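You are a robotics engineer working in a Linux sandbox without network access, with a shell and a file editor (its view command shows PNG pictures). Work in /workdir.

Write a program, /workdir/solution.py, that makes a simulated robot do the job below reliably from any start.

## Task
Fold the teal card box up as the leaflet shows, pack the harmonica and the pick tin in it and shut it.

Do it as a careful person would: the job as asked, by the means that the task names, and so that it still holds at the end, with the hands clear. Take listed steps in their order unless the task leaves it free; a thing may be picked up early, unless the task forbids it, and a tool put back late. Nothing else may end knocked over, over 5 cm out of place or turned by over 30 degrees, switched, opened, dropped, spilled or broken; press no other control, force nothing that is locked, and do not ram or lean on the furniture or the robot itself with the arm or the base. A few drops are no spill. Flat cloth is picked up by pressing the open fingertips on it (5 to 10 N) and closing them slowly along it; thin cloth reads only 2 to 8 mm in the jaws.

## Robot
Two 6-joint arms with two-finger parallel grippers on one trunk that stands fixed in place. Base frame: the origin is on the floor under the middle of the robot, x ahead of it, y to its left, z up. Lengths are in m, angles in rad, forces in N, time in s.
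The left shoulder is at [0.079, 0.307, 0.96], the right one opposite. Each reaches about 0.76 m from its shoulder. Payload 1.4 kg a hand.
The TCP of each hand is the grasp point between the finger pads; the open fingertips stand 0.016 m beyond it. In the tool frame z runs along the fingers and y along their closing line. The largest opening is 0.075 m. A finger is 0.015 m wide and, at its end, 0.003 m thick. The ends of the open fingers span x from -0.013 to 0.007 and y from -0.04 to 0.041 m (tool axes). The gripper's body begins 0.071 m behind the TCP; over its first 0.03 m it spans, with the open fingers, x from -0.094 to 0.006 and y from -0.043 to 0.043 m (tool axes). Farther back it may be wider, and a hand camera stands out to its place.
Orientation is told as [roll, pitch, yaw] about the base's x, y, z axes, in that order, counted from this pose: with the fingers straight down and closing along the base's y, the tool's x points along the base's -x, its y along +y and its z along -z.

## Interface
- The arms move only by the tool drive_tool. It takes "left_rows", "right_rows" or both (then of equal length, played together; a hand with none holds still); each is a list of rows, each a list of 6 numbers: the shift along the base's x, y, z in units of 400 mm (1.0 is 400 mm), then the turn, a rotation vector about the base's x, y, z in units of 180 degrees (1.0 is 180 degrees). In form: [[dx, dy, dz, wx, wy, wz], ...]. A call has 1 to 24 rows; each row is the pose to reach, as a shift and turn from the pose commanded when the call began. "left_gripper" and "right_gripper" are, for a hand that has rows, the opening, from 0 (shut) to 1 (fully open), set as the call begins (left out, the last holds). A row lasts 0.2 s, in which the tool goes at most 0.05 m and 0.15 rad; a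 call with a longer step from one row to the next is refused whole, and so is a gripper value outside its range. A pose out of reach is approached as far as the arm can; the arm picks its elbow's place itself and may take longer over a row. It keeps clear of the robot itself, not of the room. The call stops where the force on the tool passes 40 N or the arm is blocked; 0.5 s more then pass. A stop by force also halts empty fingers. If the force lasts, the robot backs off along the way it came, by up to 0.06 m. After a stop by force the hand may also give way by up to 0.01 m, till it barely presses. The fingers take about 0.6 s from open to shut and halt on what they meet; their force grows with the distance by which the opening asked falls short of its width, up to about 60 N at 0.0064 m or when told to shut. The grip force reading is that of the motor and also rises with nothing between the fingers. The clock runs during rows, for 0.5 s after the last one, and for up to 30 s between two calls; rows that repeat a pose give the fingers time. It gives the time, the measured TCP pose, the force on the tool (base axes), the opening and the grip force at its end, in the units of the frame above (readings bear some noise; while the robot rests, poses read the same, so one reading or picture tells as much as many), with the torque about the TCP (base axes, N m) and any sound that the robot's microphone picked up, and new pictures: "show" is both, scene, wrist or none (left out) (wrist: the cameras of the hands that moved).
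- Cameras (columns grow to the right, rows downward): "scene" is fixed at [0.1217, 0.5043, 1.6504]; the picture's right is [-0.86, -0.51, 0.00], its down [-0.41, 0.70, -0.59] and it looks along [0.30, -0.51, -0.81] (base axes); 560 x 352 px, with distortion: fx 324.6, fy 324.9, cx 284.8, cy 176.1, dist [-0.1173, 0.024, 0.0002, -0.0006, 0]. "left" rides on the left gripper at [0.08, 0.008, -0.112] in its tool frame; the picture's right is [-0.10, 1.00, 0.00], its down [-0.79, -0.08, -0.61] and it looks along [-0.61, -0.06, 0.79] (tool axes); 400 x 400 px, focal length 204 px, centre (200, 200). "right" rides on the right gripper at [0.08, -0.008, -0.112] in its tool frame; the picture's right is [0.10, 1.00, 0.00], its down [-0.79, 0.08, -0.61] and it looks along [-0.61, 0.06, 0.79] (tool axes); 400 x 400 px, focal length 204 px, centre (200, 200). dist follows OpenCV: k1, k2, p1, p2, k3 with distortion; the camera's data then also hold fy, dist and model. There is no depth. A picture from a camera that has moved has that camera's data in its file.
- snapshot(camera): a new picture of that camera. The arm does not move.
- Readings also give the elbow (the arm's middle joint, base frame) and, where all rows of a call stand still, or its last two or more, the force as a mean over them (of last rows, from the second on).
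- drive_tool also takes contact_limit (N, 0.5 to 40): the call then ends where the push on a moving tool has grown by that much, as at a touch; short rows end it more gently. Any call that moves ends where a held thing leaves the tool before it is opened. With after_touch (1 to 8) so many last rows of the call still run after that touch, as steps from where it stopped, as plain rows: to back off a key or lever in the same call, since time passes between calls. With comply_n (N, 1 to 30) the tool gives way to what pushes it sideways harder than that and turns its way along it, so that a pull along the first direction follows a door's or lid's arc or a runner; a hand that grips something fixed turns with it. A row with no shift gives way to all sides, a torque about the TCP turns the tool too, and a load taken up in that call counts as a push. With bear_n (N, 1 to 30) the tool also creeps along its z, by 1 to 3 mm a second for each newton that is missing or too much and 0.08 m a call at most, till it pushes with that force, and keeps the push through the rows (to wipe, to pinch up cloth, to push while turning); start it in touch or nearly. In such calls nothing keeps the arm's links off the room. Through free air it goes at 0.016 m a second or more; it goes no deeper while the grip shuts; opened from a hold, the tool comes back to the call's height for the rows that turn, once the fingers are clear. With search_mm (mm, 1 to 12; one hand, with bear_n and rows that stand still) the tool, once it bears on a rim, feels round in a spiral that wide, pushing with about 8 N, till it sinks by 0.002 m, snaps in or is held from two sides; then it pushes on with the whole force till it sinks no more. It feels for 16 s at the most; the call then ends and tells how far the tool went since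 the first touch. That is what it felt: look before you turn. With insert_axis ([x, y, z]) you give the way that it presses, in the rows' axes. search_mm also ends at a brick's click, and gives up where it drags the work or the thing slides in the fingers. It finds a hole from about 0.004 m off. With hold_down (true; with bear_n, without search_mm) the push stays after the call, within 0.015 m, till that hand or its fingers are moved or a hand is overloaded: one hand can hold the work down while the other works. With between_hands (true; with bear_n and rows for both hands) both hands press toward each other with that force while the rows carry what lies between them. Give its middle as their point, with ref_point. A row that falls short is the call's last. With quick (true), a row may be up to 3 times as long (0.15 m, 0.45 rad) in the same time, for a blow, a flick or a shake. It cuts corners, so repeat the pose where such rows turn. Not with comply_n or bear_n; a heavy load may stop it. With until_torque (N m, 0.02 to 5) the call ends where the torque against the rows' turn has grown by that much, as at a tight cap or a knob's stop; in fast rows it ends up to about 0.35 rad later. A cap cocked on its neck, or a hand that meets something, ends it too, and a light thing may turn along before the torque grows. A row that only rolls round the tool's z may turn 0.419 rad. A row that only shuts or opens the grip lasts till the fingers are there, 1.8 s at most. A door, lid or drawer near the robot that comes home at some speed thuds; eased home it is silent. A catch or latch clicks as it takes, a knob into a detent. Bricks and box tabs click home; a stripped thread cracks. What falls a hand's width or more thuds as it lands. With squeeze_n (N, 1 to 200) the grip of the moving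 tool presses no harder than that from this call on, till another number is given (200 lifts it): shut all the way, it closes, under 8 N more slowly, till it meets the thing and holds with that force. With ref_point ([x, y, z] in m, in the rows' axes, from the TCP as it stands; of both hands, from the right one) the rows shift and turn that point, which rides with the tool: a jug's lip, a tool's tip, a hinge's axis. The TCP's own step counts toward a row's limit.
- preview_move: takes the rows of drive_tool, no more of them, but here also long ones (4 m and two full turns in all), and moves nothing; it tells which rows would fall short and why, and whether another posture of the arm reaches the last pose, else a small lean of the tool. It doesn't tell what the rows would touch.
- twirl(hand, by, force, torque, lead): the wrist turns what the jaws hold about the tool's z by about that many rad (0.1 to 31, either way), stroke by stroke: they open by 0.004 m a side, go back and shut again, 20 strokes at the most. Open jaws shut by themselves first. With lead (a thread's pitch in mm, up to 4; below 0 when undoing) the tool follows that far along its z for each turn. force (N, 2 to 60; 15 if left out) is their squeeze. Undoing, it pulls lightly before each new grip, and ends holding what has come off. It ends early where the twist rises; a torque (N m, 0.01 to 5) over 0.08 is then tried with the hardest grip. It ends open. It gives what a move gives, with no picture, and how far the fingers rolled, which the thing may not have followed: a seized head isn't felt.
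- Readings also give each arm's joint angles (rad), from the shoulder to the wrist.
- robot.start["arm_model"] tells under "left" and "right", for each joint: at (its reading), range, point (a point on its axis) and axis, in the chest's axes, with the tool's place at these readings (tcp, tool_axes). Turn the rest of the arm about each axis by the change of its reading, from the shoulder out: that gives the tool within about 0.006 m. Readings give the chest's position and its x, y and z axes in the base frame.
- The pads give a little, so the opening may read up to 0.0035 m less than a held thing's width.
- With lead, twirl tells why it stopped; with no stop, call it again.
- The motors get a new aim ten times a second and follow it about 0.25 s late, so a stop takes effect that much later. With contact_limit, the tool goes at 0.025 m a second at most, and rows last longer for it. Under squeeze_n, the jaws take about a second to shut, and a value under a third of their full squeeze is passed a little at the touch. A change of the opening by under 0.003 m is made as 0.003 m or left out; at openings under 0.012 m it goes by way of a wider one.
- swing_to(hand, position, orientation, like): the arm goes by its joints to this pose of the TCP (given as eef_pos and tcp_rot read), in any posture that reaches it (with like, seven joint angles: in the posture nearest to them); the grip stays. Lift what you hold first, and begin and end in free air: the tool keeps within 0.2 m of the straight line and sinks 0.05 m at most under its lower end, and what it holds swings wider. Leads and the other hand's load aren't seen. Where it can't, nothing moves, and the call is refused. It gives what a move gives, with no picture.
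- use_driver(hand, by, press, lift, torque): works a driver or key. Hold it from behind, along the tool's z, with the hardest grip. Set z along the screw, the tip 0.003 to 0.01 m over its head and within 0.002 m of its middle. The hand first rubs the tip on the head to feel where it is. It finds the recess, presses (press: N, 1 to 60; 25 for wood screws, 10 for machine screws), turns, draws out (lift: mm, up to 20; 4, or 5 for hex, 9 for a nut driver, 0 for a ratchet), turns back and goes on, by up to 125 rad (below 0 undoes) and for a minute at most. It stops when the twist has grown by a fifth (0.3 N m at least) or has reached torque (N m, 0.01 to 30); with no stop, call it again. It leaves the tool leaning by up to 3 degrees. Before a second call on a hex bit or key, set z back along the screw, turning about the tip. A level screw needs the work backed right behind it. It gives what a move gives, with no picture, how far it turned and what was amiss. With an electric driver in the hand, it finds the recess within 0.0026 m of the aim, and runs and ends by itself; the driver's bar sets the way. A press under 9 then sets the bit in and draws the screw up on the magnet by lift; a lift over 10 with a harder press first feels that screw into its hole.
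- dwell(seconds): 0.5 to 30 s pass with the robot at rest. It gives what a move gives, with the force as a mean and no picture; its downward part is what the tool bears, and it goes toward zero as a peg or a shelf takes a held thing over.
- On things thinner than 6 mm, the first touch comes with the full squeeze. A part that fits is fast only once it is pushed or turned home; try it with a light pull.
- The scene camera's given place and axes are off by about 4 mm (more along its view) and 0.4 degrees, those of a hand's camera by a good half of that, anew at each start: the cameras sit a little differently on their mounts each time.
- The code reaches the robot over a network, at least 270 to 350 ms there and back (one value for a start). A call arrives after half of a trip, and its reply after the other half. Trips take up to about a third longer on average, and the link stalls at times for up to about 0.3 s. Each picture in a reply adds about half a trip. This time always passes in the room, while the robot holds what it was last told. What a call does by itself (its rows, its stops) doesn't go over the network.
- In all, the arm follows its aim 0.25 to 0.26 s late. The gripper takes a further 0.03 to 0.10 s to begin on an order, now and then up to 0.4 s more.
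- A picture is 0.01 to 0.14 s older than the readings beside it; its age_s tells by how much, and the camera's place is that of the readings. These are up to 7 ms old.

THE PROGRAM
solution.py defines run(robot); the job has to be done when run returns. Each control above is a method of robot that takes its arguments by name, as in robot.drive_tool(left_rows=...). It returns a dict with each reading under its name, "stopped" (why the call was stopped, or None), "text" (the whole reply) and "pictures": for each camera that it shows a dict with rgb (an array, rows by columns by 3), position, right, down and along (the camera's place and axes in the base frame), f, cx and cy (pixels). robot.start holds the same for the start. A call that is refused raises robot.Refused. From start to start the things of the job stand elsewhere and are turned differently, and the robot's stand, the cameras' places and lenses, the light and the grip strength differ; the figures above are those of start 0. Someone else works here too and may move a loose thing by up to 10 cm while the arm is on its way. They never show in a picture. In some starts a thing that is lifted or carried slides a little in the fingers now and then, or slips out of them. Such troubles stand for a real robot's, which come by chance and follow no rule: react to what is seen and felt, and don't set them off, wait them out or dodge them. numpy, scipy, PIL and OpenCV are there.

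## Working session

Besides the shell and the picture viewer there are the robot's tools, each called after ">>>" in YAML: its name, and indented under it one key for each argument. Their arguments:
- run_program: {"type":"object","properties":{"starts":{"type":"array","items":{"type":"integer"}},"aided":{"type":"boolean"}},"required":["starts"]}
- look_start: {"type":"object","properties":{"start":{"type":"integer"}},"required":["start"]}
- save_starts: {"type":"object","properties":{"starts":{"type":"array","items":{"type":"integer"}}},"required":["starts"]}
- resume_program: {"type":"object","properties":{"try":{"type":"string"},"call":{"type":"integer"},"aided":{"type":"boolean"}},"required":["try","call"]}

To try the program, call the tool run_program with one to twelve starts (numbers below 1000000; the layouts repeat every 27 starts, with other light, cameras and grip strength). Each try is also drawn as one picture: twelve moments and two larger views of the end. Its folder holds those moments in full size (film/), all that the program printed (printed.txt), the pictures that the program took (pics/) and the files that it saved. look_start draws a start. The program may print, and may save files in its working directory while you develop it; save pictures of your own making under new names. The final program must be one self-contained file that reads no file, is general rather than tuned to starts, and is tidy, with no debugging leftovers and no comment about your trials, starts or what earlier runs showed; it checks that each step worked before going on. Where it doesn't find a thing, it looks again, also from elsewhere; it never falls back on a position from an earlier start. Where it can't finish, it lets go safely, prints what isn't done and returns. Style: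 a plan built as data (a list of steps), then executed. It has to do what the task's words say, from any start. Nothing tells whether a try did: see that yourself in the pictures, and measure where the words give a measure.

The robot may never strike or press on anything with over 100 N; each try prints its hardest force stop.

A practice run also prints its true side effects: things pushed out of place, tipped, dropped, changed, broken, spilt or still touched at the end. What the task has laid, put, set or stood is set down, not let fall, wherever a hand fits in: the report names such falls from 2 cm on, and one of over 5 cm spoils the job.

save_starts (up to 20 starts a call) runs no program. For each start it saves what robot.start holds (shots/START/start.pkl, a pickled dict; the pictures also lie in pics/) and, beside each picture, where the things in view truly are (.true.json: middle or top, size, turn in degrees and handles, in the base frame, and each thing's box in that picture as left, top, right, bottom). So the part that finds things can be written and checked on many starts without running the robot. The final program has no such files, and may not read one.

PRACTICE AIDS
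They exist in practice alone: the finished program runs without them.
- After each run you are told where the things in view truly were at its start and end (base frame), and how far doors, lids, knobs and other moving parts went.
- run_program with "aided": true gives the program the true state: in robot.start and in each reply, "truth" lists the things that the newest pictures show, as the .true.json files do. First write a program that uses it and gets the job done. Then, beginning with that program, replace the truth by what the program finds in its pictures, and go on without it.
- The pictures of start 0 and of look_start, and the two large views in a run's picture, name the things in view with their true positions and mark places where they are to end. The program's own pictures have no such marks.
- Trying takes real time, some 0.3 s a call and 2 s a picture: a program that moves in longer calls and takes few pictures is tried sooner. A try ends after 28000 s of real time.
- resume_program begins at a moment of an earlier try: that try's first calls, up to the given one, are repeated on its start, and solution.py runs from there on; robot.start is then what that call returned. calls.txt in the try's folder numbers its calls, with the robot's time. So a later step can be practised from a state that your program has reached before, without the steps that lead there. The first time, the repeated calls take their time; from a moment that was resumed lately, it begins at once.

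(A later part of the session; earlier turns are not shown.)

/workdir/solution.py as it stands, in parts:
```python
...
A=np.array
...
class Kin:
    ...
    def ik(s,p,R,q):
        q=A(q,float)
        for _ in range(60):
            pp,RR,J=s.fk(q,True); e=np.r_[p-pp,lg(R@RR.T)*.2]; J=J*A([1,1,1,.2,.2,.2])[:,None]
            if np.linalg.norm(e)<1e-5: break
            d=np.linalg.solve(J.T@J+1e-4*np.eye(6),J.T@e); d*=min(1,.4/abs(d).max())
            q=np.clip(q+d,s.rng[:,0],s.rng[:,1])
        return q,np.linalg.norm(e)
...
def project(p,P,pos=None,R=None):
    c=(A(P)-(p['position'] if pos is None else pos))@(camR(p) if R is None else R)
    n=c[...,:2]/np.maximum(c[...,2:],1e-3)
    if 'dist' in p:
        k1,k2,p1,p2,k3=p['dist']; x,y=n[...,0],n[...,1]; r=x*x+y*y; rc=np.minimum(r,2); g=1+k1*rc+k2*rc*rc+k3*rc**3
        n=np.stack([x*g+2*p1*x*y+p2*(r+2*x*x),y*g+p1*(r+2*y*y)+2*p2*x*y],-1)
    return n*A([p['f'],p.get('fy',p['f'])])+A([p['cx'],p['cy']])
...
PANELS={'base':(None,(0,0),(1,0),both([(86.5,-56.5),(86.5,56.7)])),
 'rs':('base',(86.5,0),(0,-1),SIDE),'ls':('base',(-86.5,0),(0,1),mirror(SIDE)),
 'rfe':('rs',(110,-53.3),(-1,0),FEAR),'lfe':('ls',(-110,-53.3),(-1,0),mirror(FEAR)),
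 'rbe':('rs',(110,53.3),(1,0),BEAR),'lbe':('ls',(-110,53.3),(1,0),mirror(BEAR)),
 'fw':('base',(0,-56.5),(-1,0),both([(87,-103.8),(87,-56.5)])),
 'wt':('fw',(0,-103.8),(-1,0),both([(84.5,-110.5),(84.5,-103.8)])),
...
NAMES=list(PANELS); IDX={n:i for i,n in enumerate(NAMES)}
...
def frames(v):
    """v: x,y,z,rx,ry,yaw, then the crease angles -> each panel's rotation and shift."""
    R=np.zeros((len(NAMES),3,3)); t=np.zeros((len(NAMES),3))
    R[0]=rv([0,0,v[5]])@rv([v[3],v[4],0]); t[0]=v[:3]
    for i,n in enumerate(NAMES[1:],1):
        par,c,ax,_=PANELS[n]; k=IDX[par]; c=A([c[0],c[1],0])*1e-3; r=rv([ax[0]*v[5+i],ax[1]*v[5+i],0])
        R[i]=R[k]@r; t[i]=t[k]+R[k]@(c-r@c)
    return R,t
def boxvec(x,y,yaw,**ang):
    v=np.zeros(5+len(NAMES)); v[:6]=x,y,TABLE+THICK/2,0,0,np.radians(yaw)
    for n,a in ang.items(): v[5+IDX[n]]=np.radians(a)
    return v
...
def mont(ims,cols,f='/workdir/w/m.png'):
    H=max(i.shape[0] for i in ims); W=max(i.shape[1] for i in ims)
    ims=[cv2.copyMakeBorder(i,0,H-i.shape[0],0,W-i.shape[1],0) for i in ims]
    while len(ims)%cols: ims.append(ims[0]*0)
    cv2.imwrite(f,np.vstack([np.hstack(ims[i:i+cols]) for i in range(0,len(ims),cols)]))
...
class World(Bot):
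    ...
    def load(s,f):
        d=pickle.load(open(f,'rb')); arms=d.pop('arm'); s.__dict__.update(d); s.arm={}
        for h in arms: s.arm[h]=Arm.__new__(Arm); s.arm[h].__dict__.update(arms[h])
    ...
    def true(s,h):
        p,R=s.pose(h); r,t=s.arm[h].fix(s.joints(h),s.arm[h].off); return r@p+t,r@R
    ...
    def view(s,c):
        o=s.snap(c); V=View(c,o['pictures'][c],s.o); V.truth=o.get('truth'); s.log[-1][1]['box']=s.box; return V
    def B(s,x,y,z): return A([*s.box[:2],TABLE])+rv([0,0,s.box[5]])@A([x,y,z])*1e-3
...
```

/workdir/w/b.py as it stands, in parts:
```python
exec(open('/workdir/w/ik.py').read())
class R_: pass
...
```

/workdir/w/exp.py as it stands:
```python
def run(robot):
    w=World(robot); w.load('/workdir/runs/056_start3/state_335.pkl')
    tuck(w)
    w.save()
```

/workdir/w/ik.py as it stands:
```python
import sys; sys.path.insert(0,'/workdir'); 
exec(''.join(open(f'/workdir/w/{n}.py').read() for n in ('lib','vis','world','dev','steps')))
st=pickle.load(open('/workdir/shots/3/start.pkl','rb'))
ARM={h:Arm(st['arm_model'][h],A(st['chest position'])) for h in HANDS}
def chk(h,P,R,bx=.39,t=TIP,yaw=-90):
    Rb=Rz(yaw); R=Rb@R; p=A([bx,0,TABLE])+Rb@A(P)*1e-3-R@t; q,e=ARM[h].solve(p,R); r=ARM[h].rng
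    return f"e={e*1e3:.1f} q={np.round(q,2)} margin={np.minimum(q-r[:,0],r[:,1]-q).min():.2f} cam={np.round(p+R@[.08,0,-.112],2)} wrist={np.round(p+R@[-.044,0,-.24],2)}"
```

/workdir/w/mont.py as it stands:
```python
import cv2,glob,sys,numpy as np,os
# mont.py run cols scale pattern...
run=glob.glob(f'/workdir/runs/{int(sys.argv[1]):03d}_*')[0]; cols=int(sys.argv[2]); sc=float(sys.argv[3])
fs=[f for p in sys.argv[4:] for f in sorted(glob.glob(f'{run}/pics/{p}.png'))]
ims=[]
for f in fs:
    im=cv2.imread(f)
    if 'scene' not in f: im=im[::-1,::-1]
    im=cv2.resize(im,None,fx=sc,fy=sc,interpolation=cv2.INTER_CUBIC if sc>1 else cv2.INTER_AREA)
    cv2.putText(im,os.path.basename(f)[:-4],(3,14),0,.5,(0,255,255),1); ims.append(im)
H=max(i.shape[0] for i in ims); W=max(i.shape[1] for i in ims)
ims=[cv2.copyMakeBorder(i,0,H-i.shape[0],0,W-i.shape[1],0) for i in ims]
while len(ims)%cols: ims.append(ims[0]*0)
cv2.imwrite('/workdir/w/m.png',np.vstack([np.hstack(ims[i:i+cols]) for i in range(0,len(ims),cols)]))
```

>>> resume_program:
  try: "056_start3"
  call: 335
  aided: true

```text
start 3: the program ran to its end; ended at 567 s after 24 calls; force stops 0; side effects: none; picture: runs/058_start3/film.png
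truly, at the start (base frame, m): teal card box middle [0.485, -0.059, 0.751], turned -90.0 degrees; harmonica middle [0.492, 0.273, 0.76], turned 141.0 degrees; teal card box inside top [0.487, -0.059, 0.753], turned -90.0 degrees; pick tin middle [0.522, -0.254, 0.759], turned -83.0 degrees; teal card box right front ear middle [0.402, -0.168, 0.751], turned to -0.0 degrees (shut 90.0, open 0.0); red plug middle [0.612, -0.483, 0.757], turned 90.0 degrees; red plug middle [0.612, -0.441, 0.757], turned 90.0 degrees; green plug middle [0.612, -0.524, 0.757], turned 90.0 degrees; green plug middle [0.612, -0.566, 0.757], turned 90.0 degrees
truly, at the end (base frame, m): teal card box middle [0.384, -0.018, 0.751], turned 1.0 degrees; harmonica middle [0.492, 0.273, 0.76], turned 141.0 degrees; teal card box inside top [0.384, -0.016, 0.753], turned 1.0 degrees; teal card box wall top middle [0.384, -0.071, 0.799], turned to 88.6 degrees (shut 90.0, open 0.0); teal card box front wall middle [0.384, -0.074, 0.775], turned to 89.4 degrees (shut 90.0, open 0.0); teal card box lid flap middle [0.384, -0.063, 0.773], turned to 83.5 degrees (shut 90.0, open 0.0); teal card box lid middle [0.384, -0.011, 0.795], turned to 96.1 degrees (shut 90.0, open 0.0); teal card box right side middle [0.47, -0.017, 0.775], turned to 89.9 degrees (shut 90.0, open 0.0); teal card box back wall middle [0.383, 0.04, 0.775], turned to 87.6 degrees (shut 90.0, open 0.0); teal card box left side middle [0.297, -0.018, 0.775], turned to 89.9 degrees (shut 90.0, open 0.0); red plug middle [0.612, -0.441, 0.757], turned 90.0 degrees; red plug middle [0.612, -0.483, 0.757], turned 90.0 degrees
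truly, parts that move: teal card box right front ear turns from 90 (shut) to 0 (open) degrees: -0 at the start, -0 to -0 on the way, -0 at the end; teal card box right lid wing turns from 90 (shut) to 0 (open) degrees: 95.2 at the start, 95.2 to 95.2 on the way, 95.2 at the end; teal card box lid turns from 90 (shut) to 0 (open) degrees: 47.2 at the start, 47.2 to 96.1 on the way, 96.1 at the end; teal card box right back ear turns from 90 (shut) to 0 (open) degrees: 90 at the start, 90 to 90 on the way, 90 at the end; teal card box back wall turns from 90 (shut) to 0 (open) degrees: 90.5 at the start, 86.3 to 90.5 on the way, 87.6 at the end; teal card box right side turns from 90 (shut) to 0 (open) degrees: 89.9 at the start, 89.9 to 89.9 on the way, 89.9 at the end; teal card box lid flap turns from 90 (shut) to 0 (open) degrees: 58.9 at the start, 58.9 to 101.3 on the way, 83.5 at the end; teal card box wall top turns from 90 (shut) to 0 (open) degrees: 88.5 at the start, 88.5 to 88.6 on the way, 88.6 at the end
```

```bash
cd /workdir && w/L; python3 w/mont.py 58 4 .8 '*right'
```

```text
/workdir/runs/058_start3
#336 r 48,-46,123 e -2,1,-1 F 1,0,-1 w0.0 
   T lf=59 l=47 bw=90 rs=90 wt=88 fw=89 ls=89 ([0.385, -0.019, 0.751], 0.0, 0)
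   tips [47.  4. 94.] [ 48. -46. 123.]
#338 l 47,29,63 e 4,-1,7 F -1,0,1 w75.0 r 49,-45,99 e 2,-1,6 F -3,-2,2 w0.0 
   T lf=70 l=52 bw=90 rs=90 wt=88 fw=89 ls=89 ([0.385, -0.02, 0.751], 0.0, 0)
   tips [47.  1. 90.] [ 49. -44.  99.]
     aim 40 72 [50.  2. 94.] [ 50. -45. 102.]
  !! hands 18 0 [-10.  17.  34.]
#340 l 46,28,60 e 4,6,4 F -2,4,1 w75.0 r 48,-43,85 e 2,-5,4 F 0,-2,2 w0.0 
   T lf=86 l=57 wt=88 bw=90 rs=90 fw=89 ls=89 ([0.385, -0.02, 0.751], 0.0, 0)
   tips [46. -3. 86.] [ 48. -43.  85.]
     aim 35 88 [50. -2. 89.] [ 50. -44.  88.]
  !! hands 7 0 [-8.  7. 23.]
#342 l 47,26,58 e 4,9,5 F -1,4,2 w75.0 r 50,-41,77 e 4,-10,1 F -0,-3,-0 w0.0 
   T lf=100 l=62 wt=88 bw=90 rs=90 fw=89 ls=89 ([0.385, -0.02, 0.751], 0.0, 0)
   tips [46. -7. 81.] [ 50. -41.  77.]
     aim 29 102 [50. -6. 83.] [ 50. -43.  74.]
  !! hands 4 0 [-8.  6. 19.]
#344 l 46,26,52 e 5,11,7 F -2,5,4 w75.0 r 50,-41,66 e 3,-11,-2 F -1,-4,2 w0.0 
   T lf=101 l=72 wt=88 bw=88 rs=90 fw=89 ls=89 None
   tips [ 46. -10.  72.] [ 50. -41.  66.]
     aim 22 105 [ 50. -10.  75.] [ 50. -44.  61.]
  !! hands 6 0 [-7.  5. 22.]
#346 l 46,26,45 e 6,10,9 F -3,4,4 w75.0 r 50,-43,55 e 3,-10,-3 F -1,-3,1 w0.0 
   T wt=88 l=83 lf=93 fw=89 bw=86 ls=89 None
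   tips [ 46. -11.  61.] [ 50. -43.  55.]
     aim 16 103 [ 50. -12.  68.] [ 50. -46.  51.]
== tucked done at call 347
#348 l 45,31,35 e 6,-7,12 F 1,-0,0 w75.0 r 48,-72,63 e -2,-1,-3 F 5,1,-3 w0.0 
   T l=92 rs=90 bw=87 wt=88 fw=89 lf=87 ls=89 ([0.384, -0.018, 0.751], 1.0, 0)
   tips [ 47. -10.  48.] [ 48. -75.  63.]
#350 l 46,29,34 e 7,-9,20 F -7,5,5 w75.0 
   T l=96 rs=90 bw=88 wt=89 fw=89 lf=84 ls=90 ([0.384, -0.018, 0.751], 1.0, 0)
   tips [ 46. -11.  42.] [ 48. -75.  63.]
#352 l 45,29,33 e 19,-24,43 F 3,0,12 w75.0 
   T l=96 rs=90 bw=88 wt=89 fw=89 lf=84 ls=90 None
   tips [ 45. -11.  41.] [ 48. -75.  63.]
== pressed done at call 353
#354 l 45,29,33 e 19,-24,43 F 0,1,12 w75.0 
   T l=96 rs=90 bw=88 wt=89 fw=89 lf=84 ls=90 None
   tips [ 45. -11.  41.] [ 48. -75.  63.]
#356 l 50,48,118 e -0,-1,-2 F 8,-6,0 w75.0 
   T wt=89 fw=89 lf=84 l=96 rs=90 bw=88 ls=90 ([0.384, -0.018, 0.751], 1.0, 0)
   tips [ 50.   9. 128.] [ 48. -75.  63.]
#358 l 50,48,117 e -0,-1,-2 F 2,-2,-1 w75.0 
   T wt=89 fw=89 lf=84 l=96 rs=90 bw=88 ls=90 None
   tips [ 50.   9. 128.] [ 48. -75.  63.]
```

View /workdir/w/m.png

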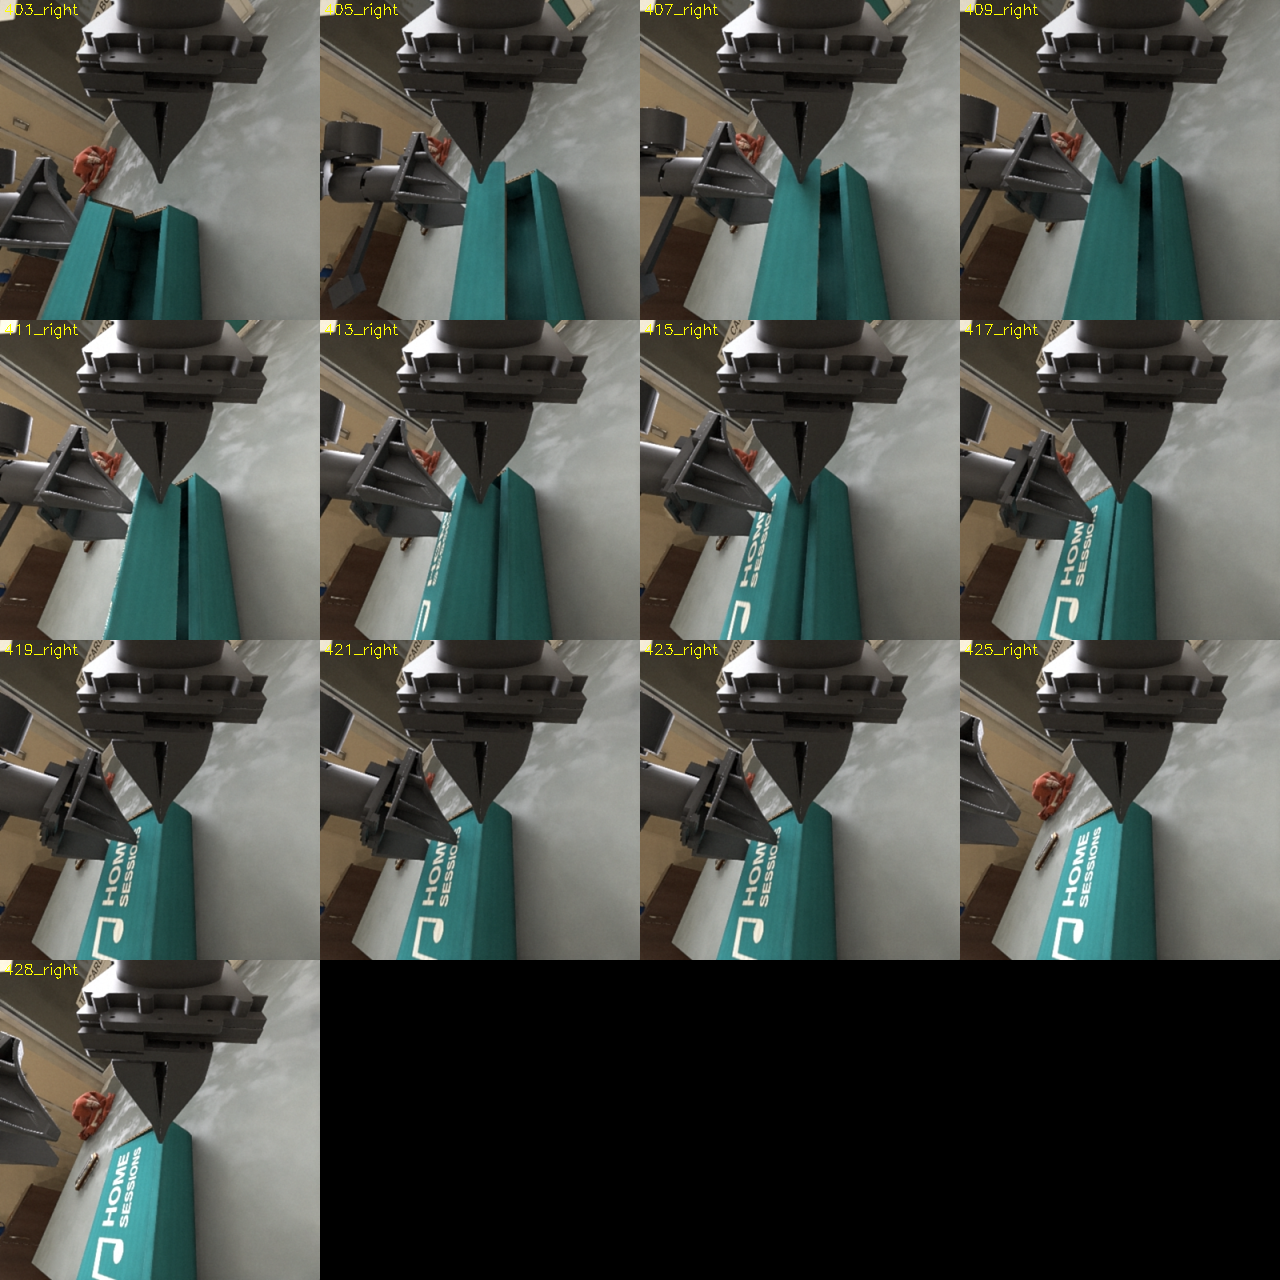

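```bash
cd /workdir; w/L 013 30; tail -16 runs/013_start3/solution.py; cat > w/c.py <<'E'
exec(open('/workdir/w/ik.py').read())
import glob
ims=[]
for n in range(27):
    T={}
    for f in glob.glob(f'/workdir/shots/{n}/pics/*.true.json'):
        for t in json.load(open(f))['things']: T[t['name']+str(t.get('centre'))]=t
    st=pickle.load(open(f'/workdir/shots/{n}/start.pkl','rb')); p=st['pictures']['scene']
    S=200; X,Y=np.meshgrid(np.arange(180),np.arange(240),indexing='ij'); P=np.stack([.95-X/S,.6-Y/S,0*X+.75],-1)
    uv=project(p,P).astype('f4'); im=cv2.remap(p['rgb'][...,::-1].copy(),uv[...,0],uv[...,1],1)
    px=lambda q:(int((.6-q[1])*S),int((.95-q[0])*S))
    for t in T.values():
        if t['name']=='teal card box':
            v=boxvec(*t['centre'][:2],t['yaw']); R,tt=frames(v)
            for i,nm in enumerate(NAMES): cv2.polylines(im,[A([px(R[i]@[a*1e-3,b*1e-3,0]+tt[i]) for a,b in PANELS[nm][3]])],True,(0,255,255),1)
        elif 'centre' in t and 'teal' not in t['name']: cv2.circle(im,px(t['centre']),5 if t['name'] in('harmonica','pick tin') else 2,(0,0,255) if t['name'] in('harmonica','pick tin') else (255,0,0),2)
    cv2.putText(im,str(n),(3,14),0,.5,(0,255,255),1); ims.append(im)
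mont(ims,6)
E
python3 w/c.py
```

```text
/workdir/runs/013_start3
#54 l -80,-3,28 e -19,-2,-14 F -4,0,-1 w0.0 
   T ls=112 ([0.417, -0.009, 0.751], -89.0, 0)
   T ls=113 ([0.417, -0.009, 0.751], -89.0, 0)
#57 l -72,-1,36 e -12,-3,-10 F -4,-2,-2 w0.0 
   T ls=114 ([0.417, -0.009, 0.751], -89.0, 0)
#59 l -129,1,35 e 1,1,-5 F 1,-0,-0 w0.0 
   T ls=62 ([0.417, -0.009, 0.751], -89.0, 0)
#61 l -129,0,87 e 1,0,-3 F -1,-7,-1 w0.0 
#62 r 35,-4,91 e -4,-4,1 F -0,-0,-2 w0.0 
== left done at call 62
#63 l -13,-2,71 e -3,-2,1 F 1,3,-1 w0.0 
#64 l -4,4,-2 e 5,4,40 F -6,-3,16 w0.0 
#65 r 128,0,3 e 1,0,8 F 1,-1,5 w37.9 
#66 r 114,0,-0 e 49,-0,1 F 13,-4,5 w38.9 
#67 r 106,1,28 e 49,1,-13 F 8,0,0 w38.8 
   T rs=36 ls=62 ([0.419, -0.014, 0.751], -89.0, 0)
#69 r 142,1,63 e 0,1,-3 F -1,4,-1 w38.0 
   T ls=62 rs=13 ([0.419, -0.014, 0.751], -89.0, 0)
#71 r 119,1,18 e 33,0,-11 F 10,-1,2 w0.0 
   T rs=38 ls=62 ([0.419, -0.014, 0.751], -89.0, 0)
#73 r 80,0,28 e 19,0,-13 F 4,-0,-1 w0.0 
   T rs=106 ls=62 ([0.419, -0.014, 0.751], -89.0, 0)
   T rs=107 ls=62 ([0.419, -0.014, 0.751], -89.0, 0)
#76 r 71,-2,36 e 12,-1,-8 F 2,2,-1 w0.0 
   T rs=114 ls=62 ([0.419, -0.014, 0.751], -89.0, 0)
#78 r 129,-1,40 e -1,-1,-0 F -1,0,-0 w0.0 
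   T rs=60 ls=62 ([0.42, -0.014, 0.751], -89.0, 0)
#80 r 129,-1,88 e -0,-1,-2 F 0,2,-2 w0.0 
#81 l -38,-4,87 e 2,-4,-3 F 2,6,-1 w0.0 
== right done at call 81
    w.truth([h])
    w.path(h,[(m*105,0,55),(m*160,0,60)],R,t,g=.5)
    w.truth([h])
def raise_side(w,h):
    m=SGN[h]; R=tool(h,40,90,0)
    w.path(h,[(m*160,0,30),(m*150,0,-3),(m*125,0,-1),(m*100,0,14),(m*85,0,30)],R,g=0,step=.015); w.truth([h])
    for x in (88,82,78):
        w.push(h,(m*x,0,32),R,along=(-m,0,0)); w.truth([h])
    w.path(h,[(m*130,0,40)],R); w.truth([h])
def run(robot):
    w=World(robot); w.load('/workdir/runs/012_start3/state_31.pkl')
    Rs={h:tool(h,25,50,0) for h in HANDS}
    for h in HANDS: w.jump(h,w.at((SGN[h]*75,0,50),Rs[h]))
    drag(w,(.385,0,-np.pi/2)); w.dump('drag')
    for h in HANDS: lift_side(w,h); raise_side(w,h); w.path(h,[(SGN[h]*130,0,90)],tool(h,30,90,0)); w.path(OTHER[h],[(-SGN[h]*40,0,90)],tool(OTHER[h],25,80,0)); w.dump(h)
    w.save()
```

View /workdir/w/m.png

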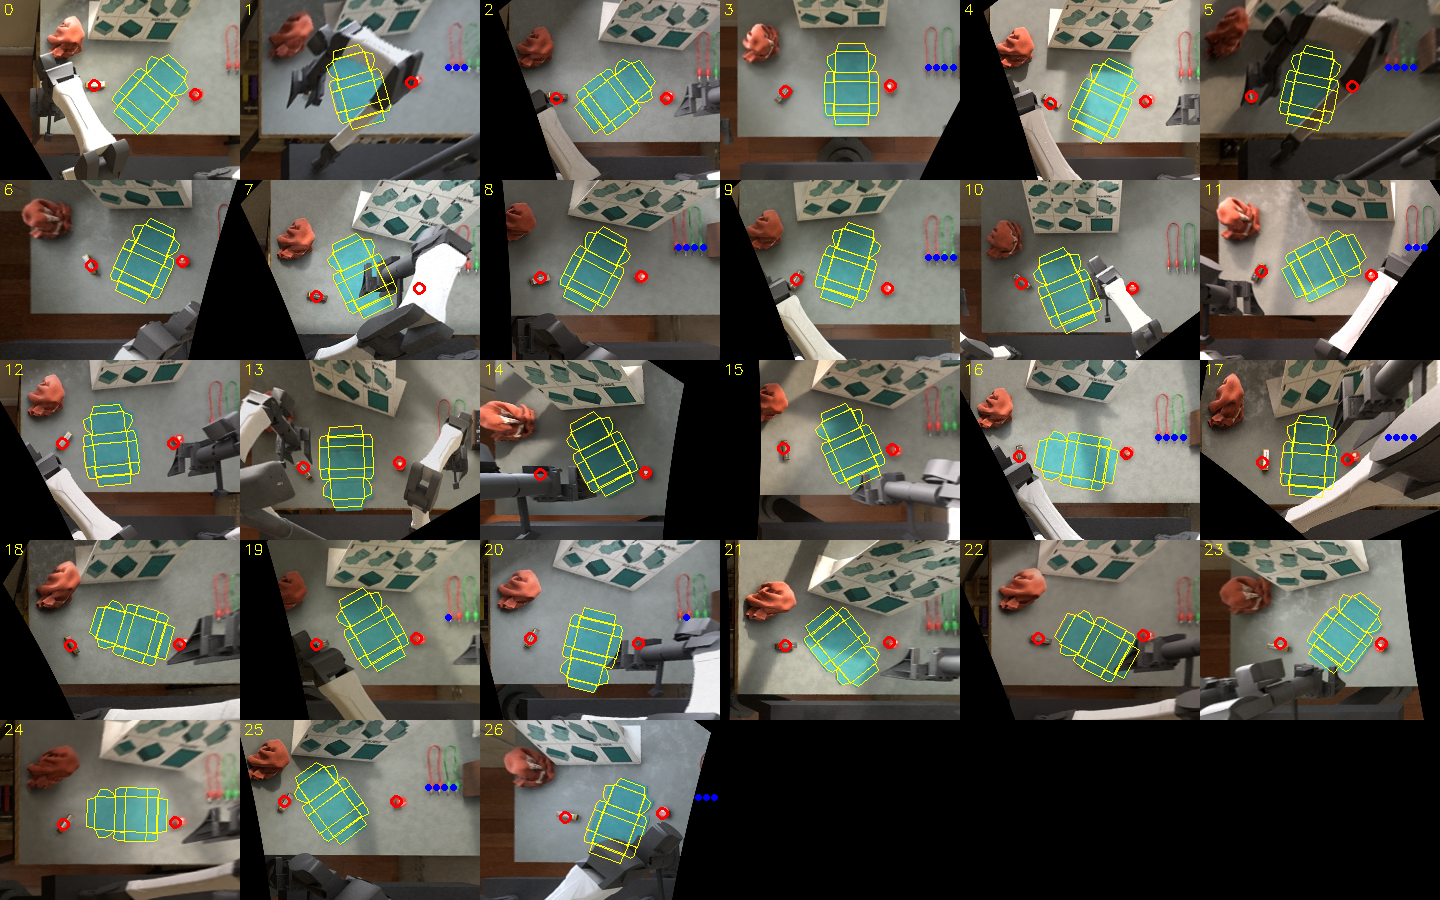

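```bash
cd /workdir; ls; ls w; wc -l w/*.py; cat w/mk.sh; cat w/L; cat w/lib.py
```

```text
pics
runs
shots
solution.py
start0
w
L
a.py
b.py
c.py
cal.pkl
dev.py
exp.py
ik.py
k.py
lib.py
lib0.py
m.png
m2.png
mk.sh
mont.py
s0.png
steps.py
vis.py
world.py
   10 w/a.py
   19 w/b.py
   18 w/c.py
   40 w/dev.py
    4 w/exp.py
    7 w/ik.py
   15 w/k.py
  108 w/lib.py
   14 w/lib0.py
   14 w/mont.py
  232 w/steps.py
  166 w/vis.py
  135 w/world.py
  782 total
#!/bin/bash
cd /workdir; cat w/lib.py w/vis.py w/world.py w/dev.py w/steps.py w/exp.py > solution.py
#!/bin/bash
d=$(ls -d /workdir/runs/* | sort | tail -1); [ -n "$1" ] && d=$(ls -d /workdir/runs/$1*|head -1); echo $d; grep -v ' snap ' $d/log.txt | cut -c1-200 | tail -n ${2:-200}; grep -A20 Traceback $d/printed.txt | tail -8
import numpy as np, cv2, json, pickle, os, time
from scipy.spatial.transform import Rotation as Rot
from scipy.optimize import least_squares
np.set_printoptions(precision=4,suppress=True,linewidth=200)
R0=np.diag([-1.,1,-1])
A=np.array
def rpy2R(r): return Rot.from_euler('xyz',r).as_matrix()@R0
def R2rpy(R): return Rot.from_matrix(R@R0).as_euler('xyz')
def rv(v): return cv2.Rodrigues(np.array(v,float))[0]
def lg(R): return Rot.from_matrix(R).as_rotvec()
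def Rz(d): return rv([0,0,np.radians(d)])
def Rx(d): return rv([np.radians(d),0,0])
def Ry(d): return rv([0,np.radians(d),0])
def unit(v): v=np.array(v,float); return v/np.linalg.norm(v)
def frame(z,x):
    z=unit(z); y=unit(np.cross(z,x)); return np.c_[np.cross(y,z),y,z]
def ray(p,uv):
    uv=np.array(uv,float).reshape(-1,1,2)
    K=np.array([[p['f'],0,p['cx']],[0,p.get('fy',p['f']),p['cy']],[0,0,1.]])
    n=cv2.undistortPoints(uv,K,np.array(p.get('dist',np.zeros(5)),float)).reshape(-1,2)
    return n[:,:1]*p['right']+n[:,1:]*p['down']+p['along']
def onz(p,uv,z):
    d=ray(p,uv); return p['position']+d*((z-p['position'][2])/d[:,2:])
class Kin:
    def __init__(s,m,chest):
        k=[0,1,3,4,5,6]
        s.at=A(m['at'])[k]; s.rng=A(m['range'])[k]; s.pt=A(m['point'])[k]+chest; s.ax=A([unit(a) for a in A(m['axis'])[k]])
        s.p=A(m['tcp'])+chest; s.R=Rot.from_matrix(A(m['tool_axes']).T).as_matrix()
    def fk(s,q,jac=False):
        R=np.eye(3); t=np.zeros(3); ax=[]; pt=[]
        for i in range(6):
            ax.append(R@s.ax[i]); pt.append(R@s.pt[i]+t)
            r=rv(s.ax[i]*(q[i]-s.at[i])); t=t+R@(s.pt[i]-r@s.pt[i]); R=R@r
        p=R@s.p+t
        if jac:
            ax=A(ax); return p,R@s.R,np.r_[np.cross(ax,p-A(pt)).T,ax.T]
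        return p,R@s.R
    def ik(s,p,R,q):
        q=A(q,float)
        for _ in range(60):
            pp,RR,J=s.fk(q,True); e=np.r_[p-pp,lg(R@RR.T)*.2]; J=J*A([1,1,1,.2,.2,.2])[:,None]
            if np.linalg.norm(e)<1e-5: break
            d=np.linalg.solve(J.T@J+1e-4*np.eye(6),J.T@e); d*=min(1,.4/abs(d).max())
            q=np.clip(q+d,s.rng[:,0],s.rng[:,1])
        return q,np.linalg.norm(e)
class Bot:
    def __init__(s,robot,cmd=None):
        s.r=robot; s.o=robot.start; s.log=[]
        s.cmd=cmd or {h:s.pose(h) for h in('left','right')}
        s.f=open('log.txt','w'); s.n=0
    def say(s,*a): print(*a,file=s.f,flush=True)
    def pose(s,h): return A(s.o[h+'_eef_pos']),rpy2R(s.o[h+'_tcp_rot'])
    def take(s,o,what=''):
        s.o=o; s.n+=1
        s.log.append((what,o,dict(s.cmd)))
        extra=[l for l in o['text'].split('\n') if not l.startswith(('left_','right_','chest','time:')) and 'joints allow' not in l]
        m=f"#{s.n} t={o['time']} "
        for h in('left','right'):
            if h in what:
                p,R=s.pose(h)
                m+=f"{h[0]} {np.round(p*1e3,1).tolist()} e{np.round((p-s.cmd[h][0])*1e3,1).tolist()} {np.degrees(np.linalg.norm(lg(R@s.cmd[h][1].T))):.1f}d F{o[h+'_wrist_force']} w{o[h+'_width']*1e3:.1f} "
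        s.say(m.replace(', ',','),*extra)
        return o
    def save(s): pickle.dump(s.log,open('log.pkl','wb'))
    def swing(s,h,p,R,**k):
        try: o=s.r.swing_to(hand=h,position=[float(x) for x in p],orientation=[float(x) for x in R2rpy(R)],**k)
        except s.r.Refused as e: s.say('refused',h,p,e); return None
        s.cmd[h]=(A(p,float),R); return s.take(o,'swing '+h)
    def snap(s,c):
        o=s.r.snapshot(camera=c); s.n+=1; s.log.append(('snap',{**s.o,**o},dict(s.cmd))); s.say(f'#{s.n} snap',c); return o
    def rows(s,paths,grip={},**k):
        n=max(len(v) for v in paths.values())
        for i in range(0,n,24):
            kw=dict(k)
            if i+24<n: kw.pop('show',None)
            for h,v in paths.items():
                v=(list(v)+[v[-1]]*n)[:n][i:i+24]; p0,Q=s.cmd[h]
                kw[h+'_rows']=[[float(x) for x in np.r_[(p-p0)/.4,lg(R@Q.T)/np.pi]] for p,R in v]
                if h in grip: kw[h+'_gripper']=float(grip[h])
                s.cmd[h]=v[-1]
            o=s.take(s.r.drive_tool(**kw),'drive '+' '.join(paths))
            if 'out of reach' in o['text']: s.save(); raise RuntimeError('stopped')
            if o['stopped']:
                for h in s.cmd: s.cmd[h]=s.pose(h)
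                s.aim={h:s.true(h) for h in s.cmd}
                break
        return o
    def line(s,a,b,step=.03,rstep=.12):
        w=lg(b[1]@a[1].T); n=int(max(1,np.ceil(np.linalg.norm(b[0]-a[0])/step),np.ceil(np.linalg.norm(w)/rstep)))
        return [(a[0]+(b[0]-a[0])*i/n,rv(w*i/n)@a[1]) for i in range(1,n+1)]
    def go(s,h,p=None,R=None,d=None,step=.03,g=None,hold=0,**k):
        a=s.cmd[h]; p=a[0] if p is None else A(p,float); R=a[1] if R is None else R
        if d is not None: p=p+A(d)
        v=s.line(a,(p,R),step); v+=[v[-1]]*hold
        return s.rows({h:v},{} if g is None else {h:g},**k)
def camR(p): return Rot.from_matrix(np.c_[p['right'],p['down'],p['along']]).as_matrix()
def project(p,P,pos=None,R=None):
    c=(A(P)-(p['position'] if pos is None else pos))@(camR(p) if R is None else R)
    n=c[...,:2]/np.maximum(c[...,2:],1e-3)
    if 'dist' in p:
        k1,k2,p1,p2,k3=p['dist']; x,y=n[...,0],n[...,1]; r=x*x+y*y; rc=np.minimum(r,2); g=1+k1*rc+k2*rc*rc+k3*rc**3
        n=np.stack([x*g+2*p1*x*y+p2*(r+2*x*x),y*g+p1*(r+2*y*y)+2*p2*x*y],-1)
    return n*A([p['f'],p.get('fy',p['f'])])+A([p['cx'],p['cy']])
def angles(b,cam='scene',only=None):
    o=b.r.snapshot(camera=cam); b.n+=1; b.log.append(('snap',{**b.o,**o},dict(b.cmd)))
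    d={''.join(w[0] for w in t['name'].split()[3:]):round(t['now']) for t in o.get('truth',[]) if 'now' in t}
    bx=[(t['centre'],t['yaw'],t['tilt']) for t in o.get('truth',[]) if t['name']=='teal card box']
    b.say(f'#{b.n} {cam}',' '.join(f'{k}={v}' for k,v in d.items() if v or k==only),*bx); return d
```

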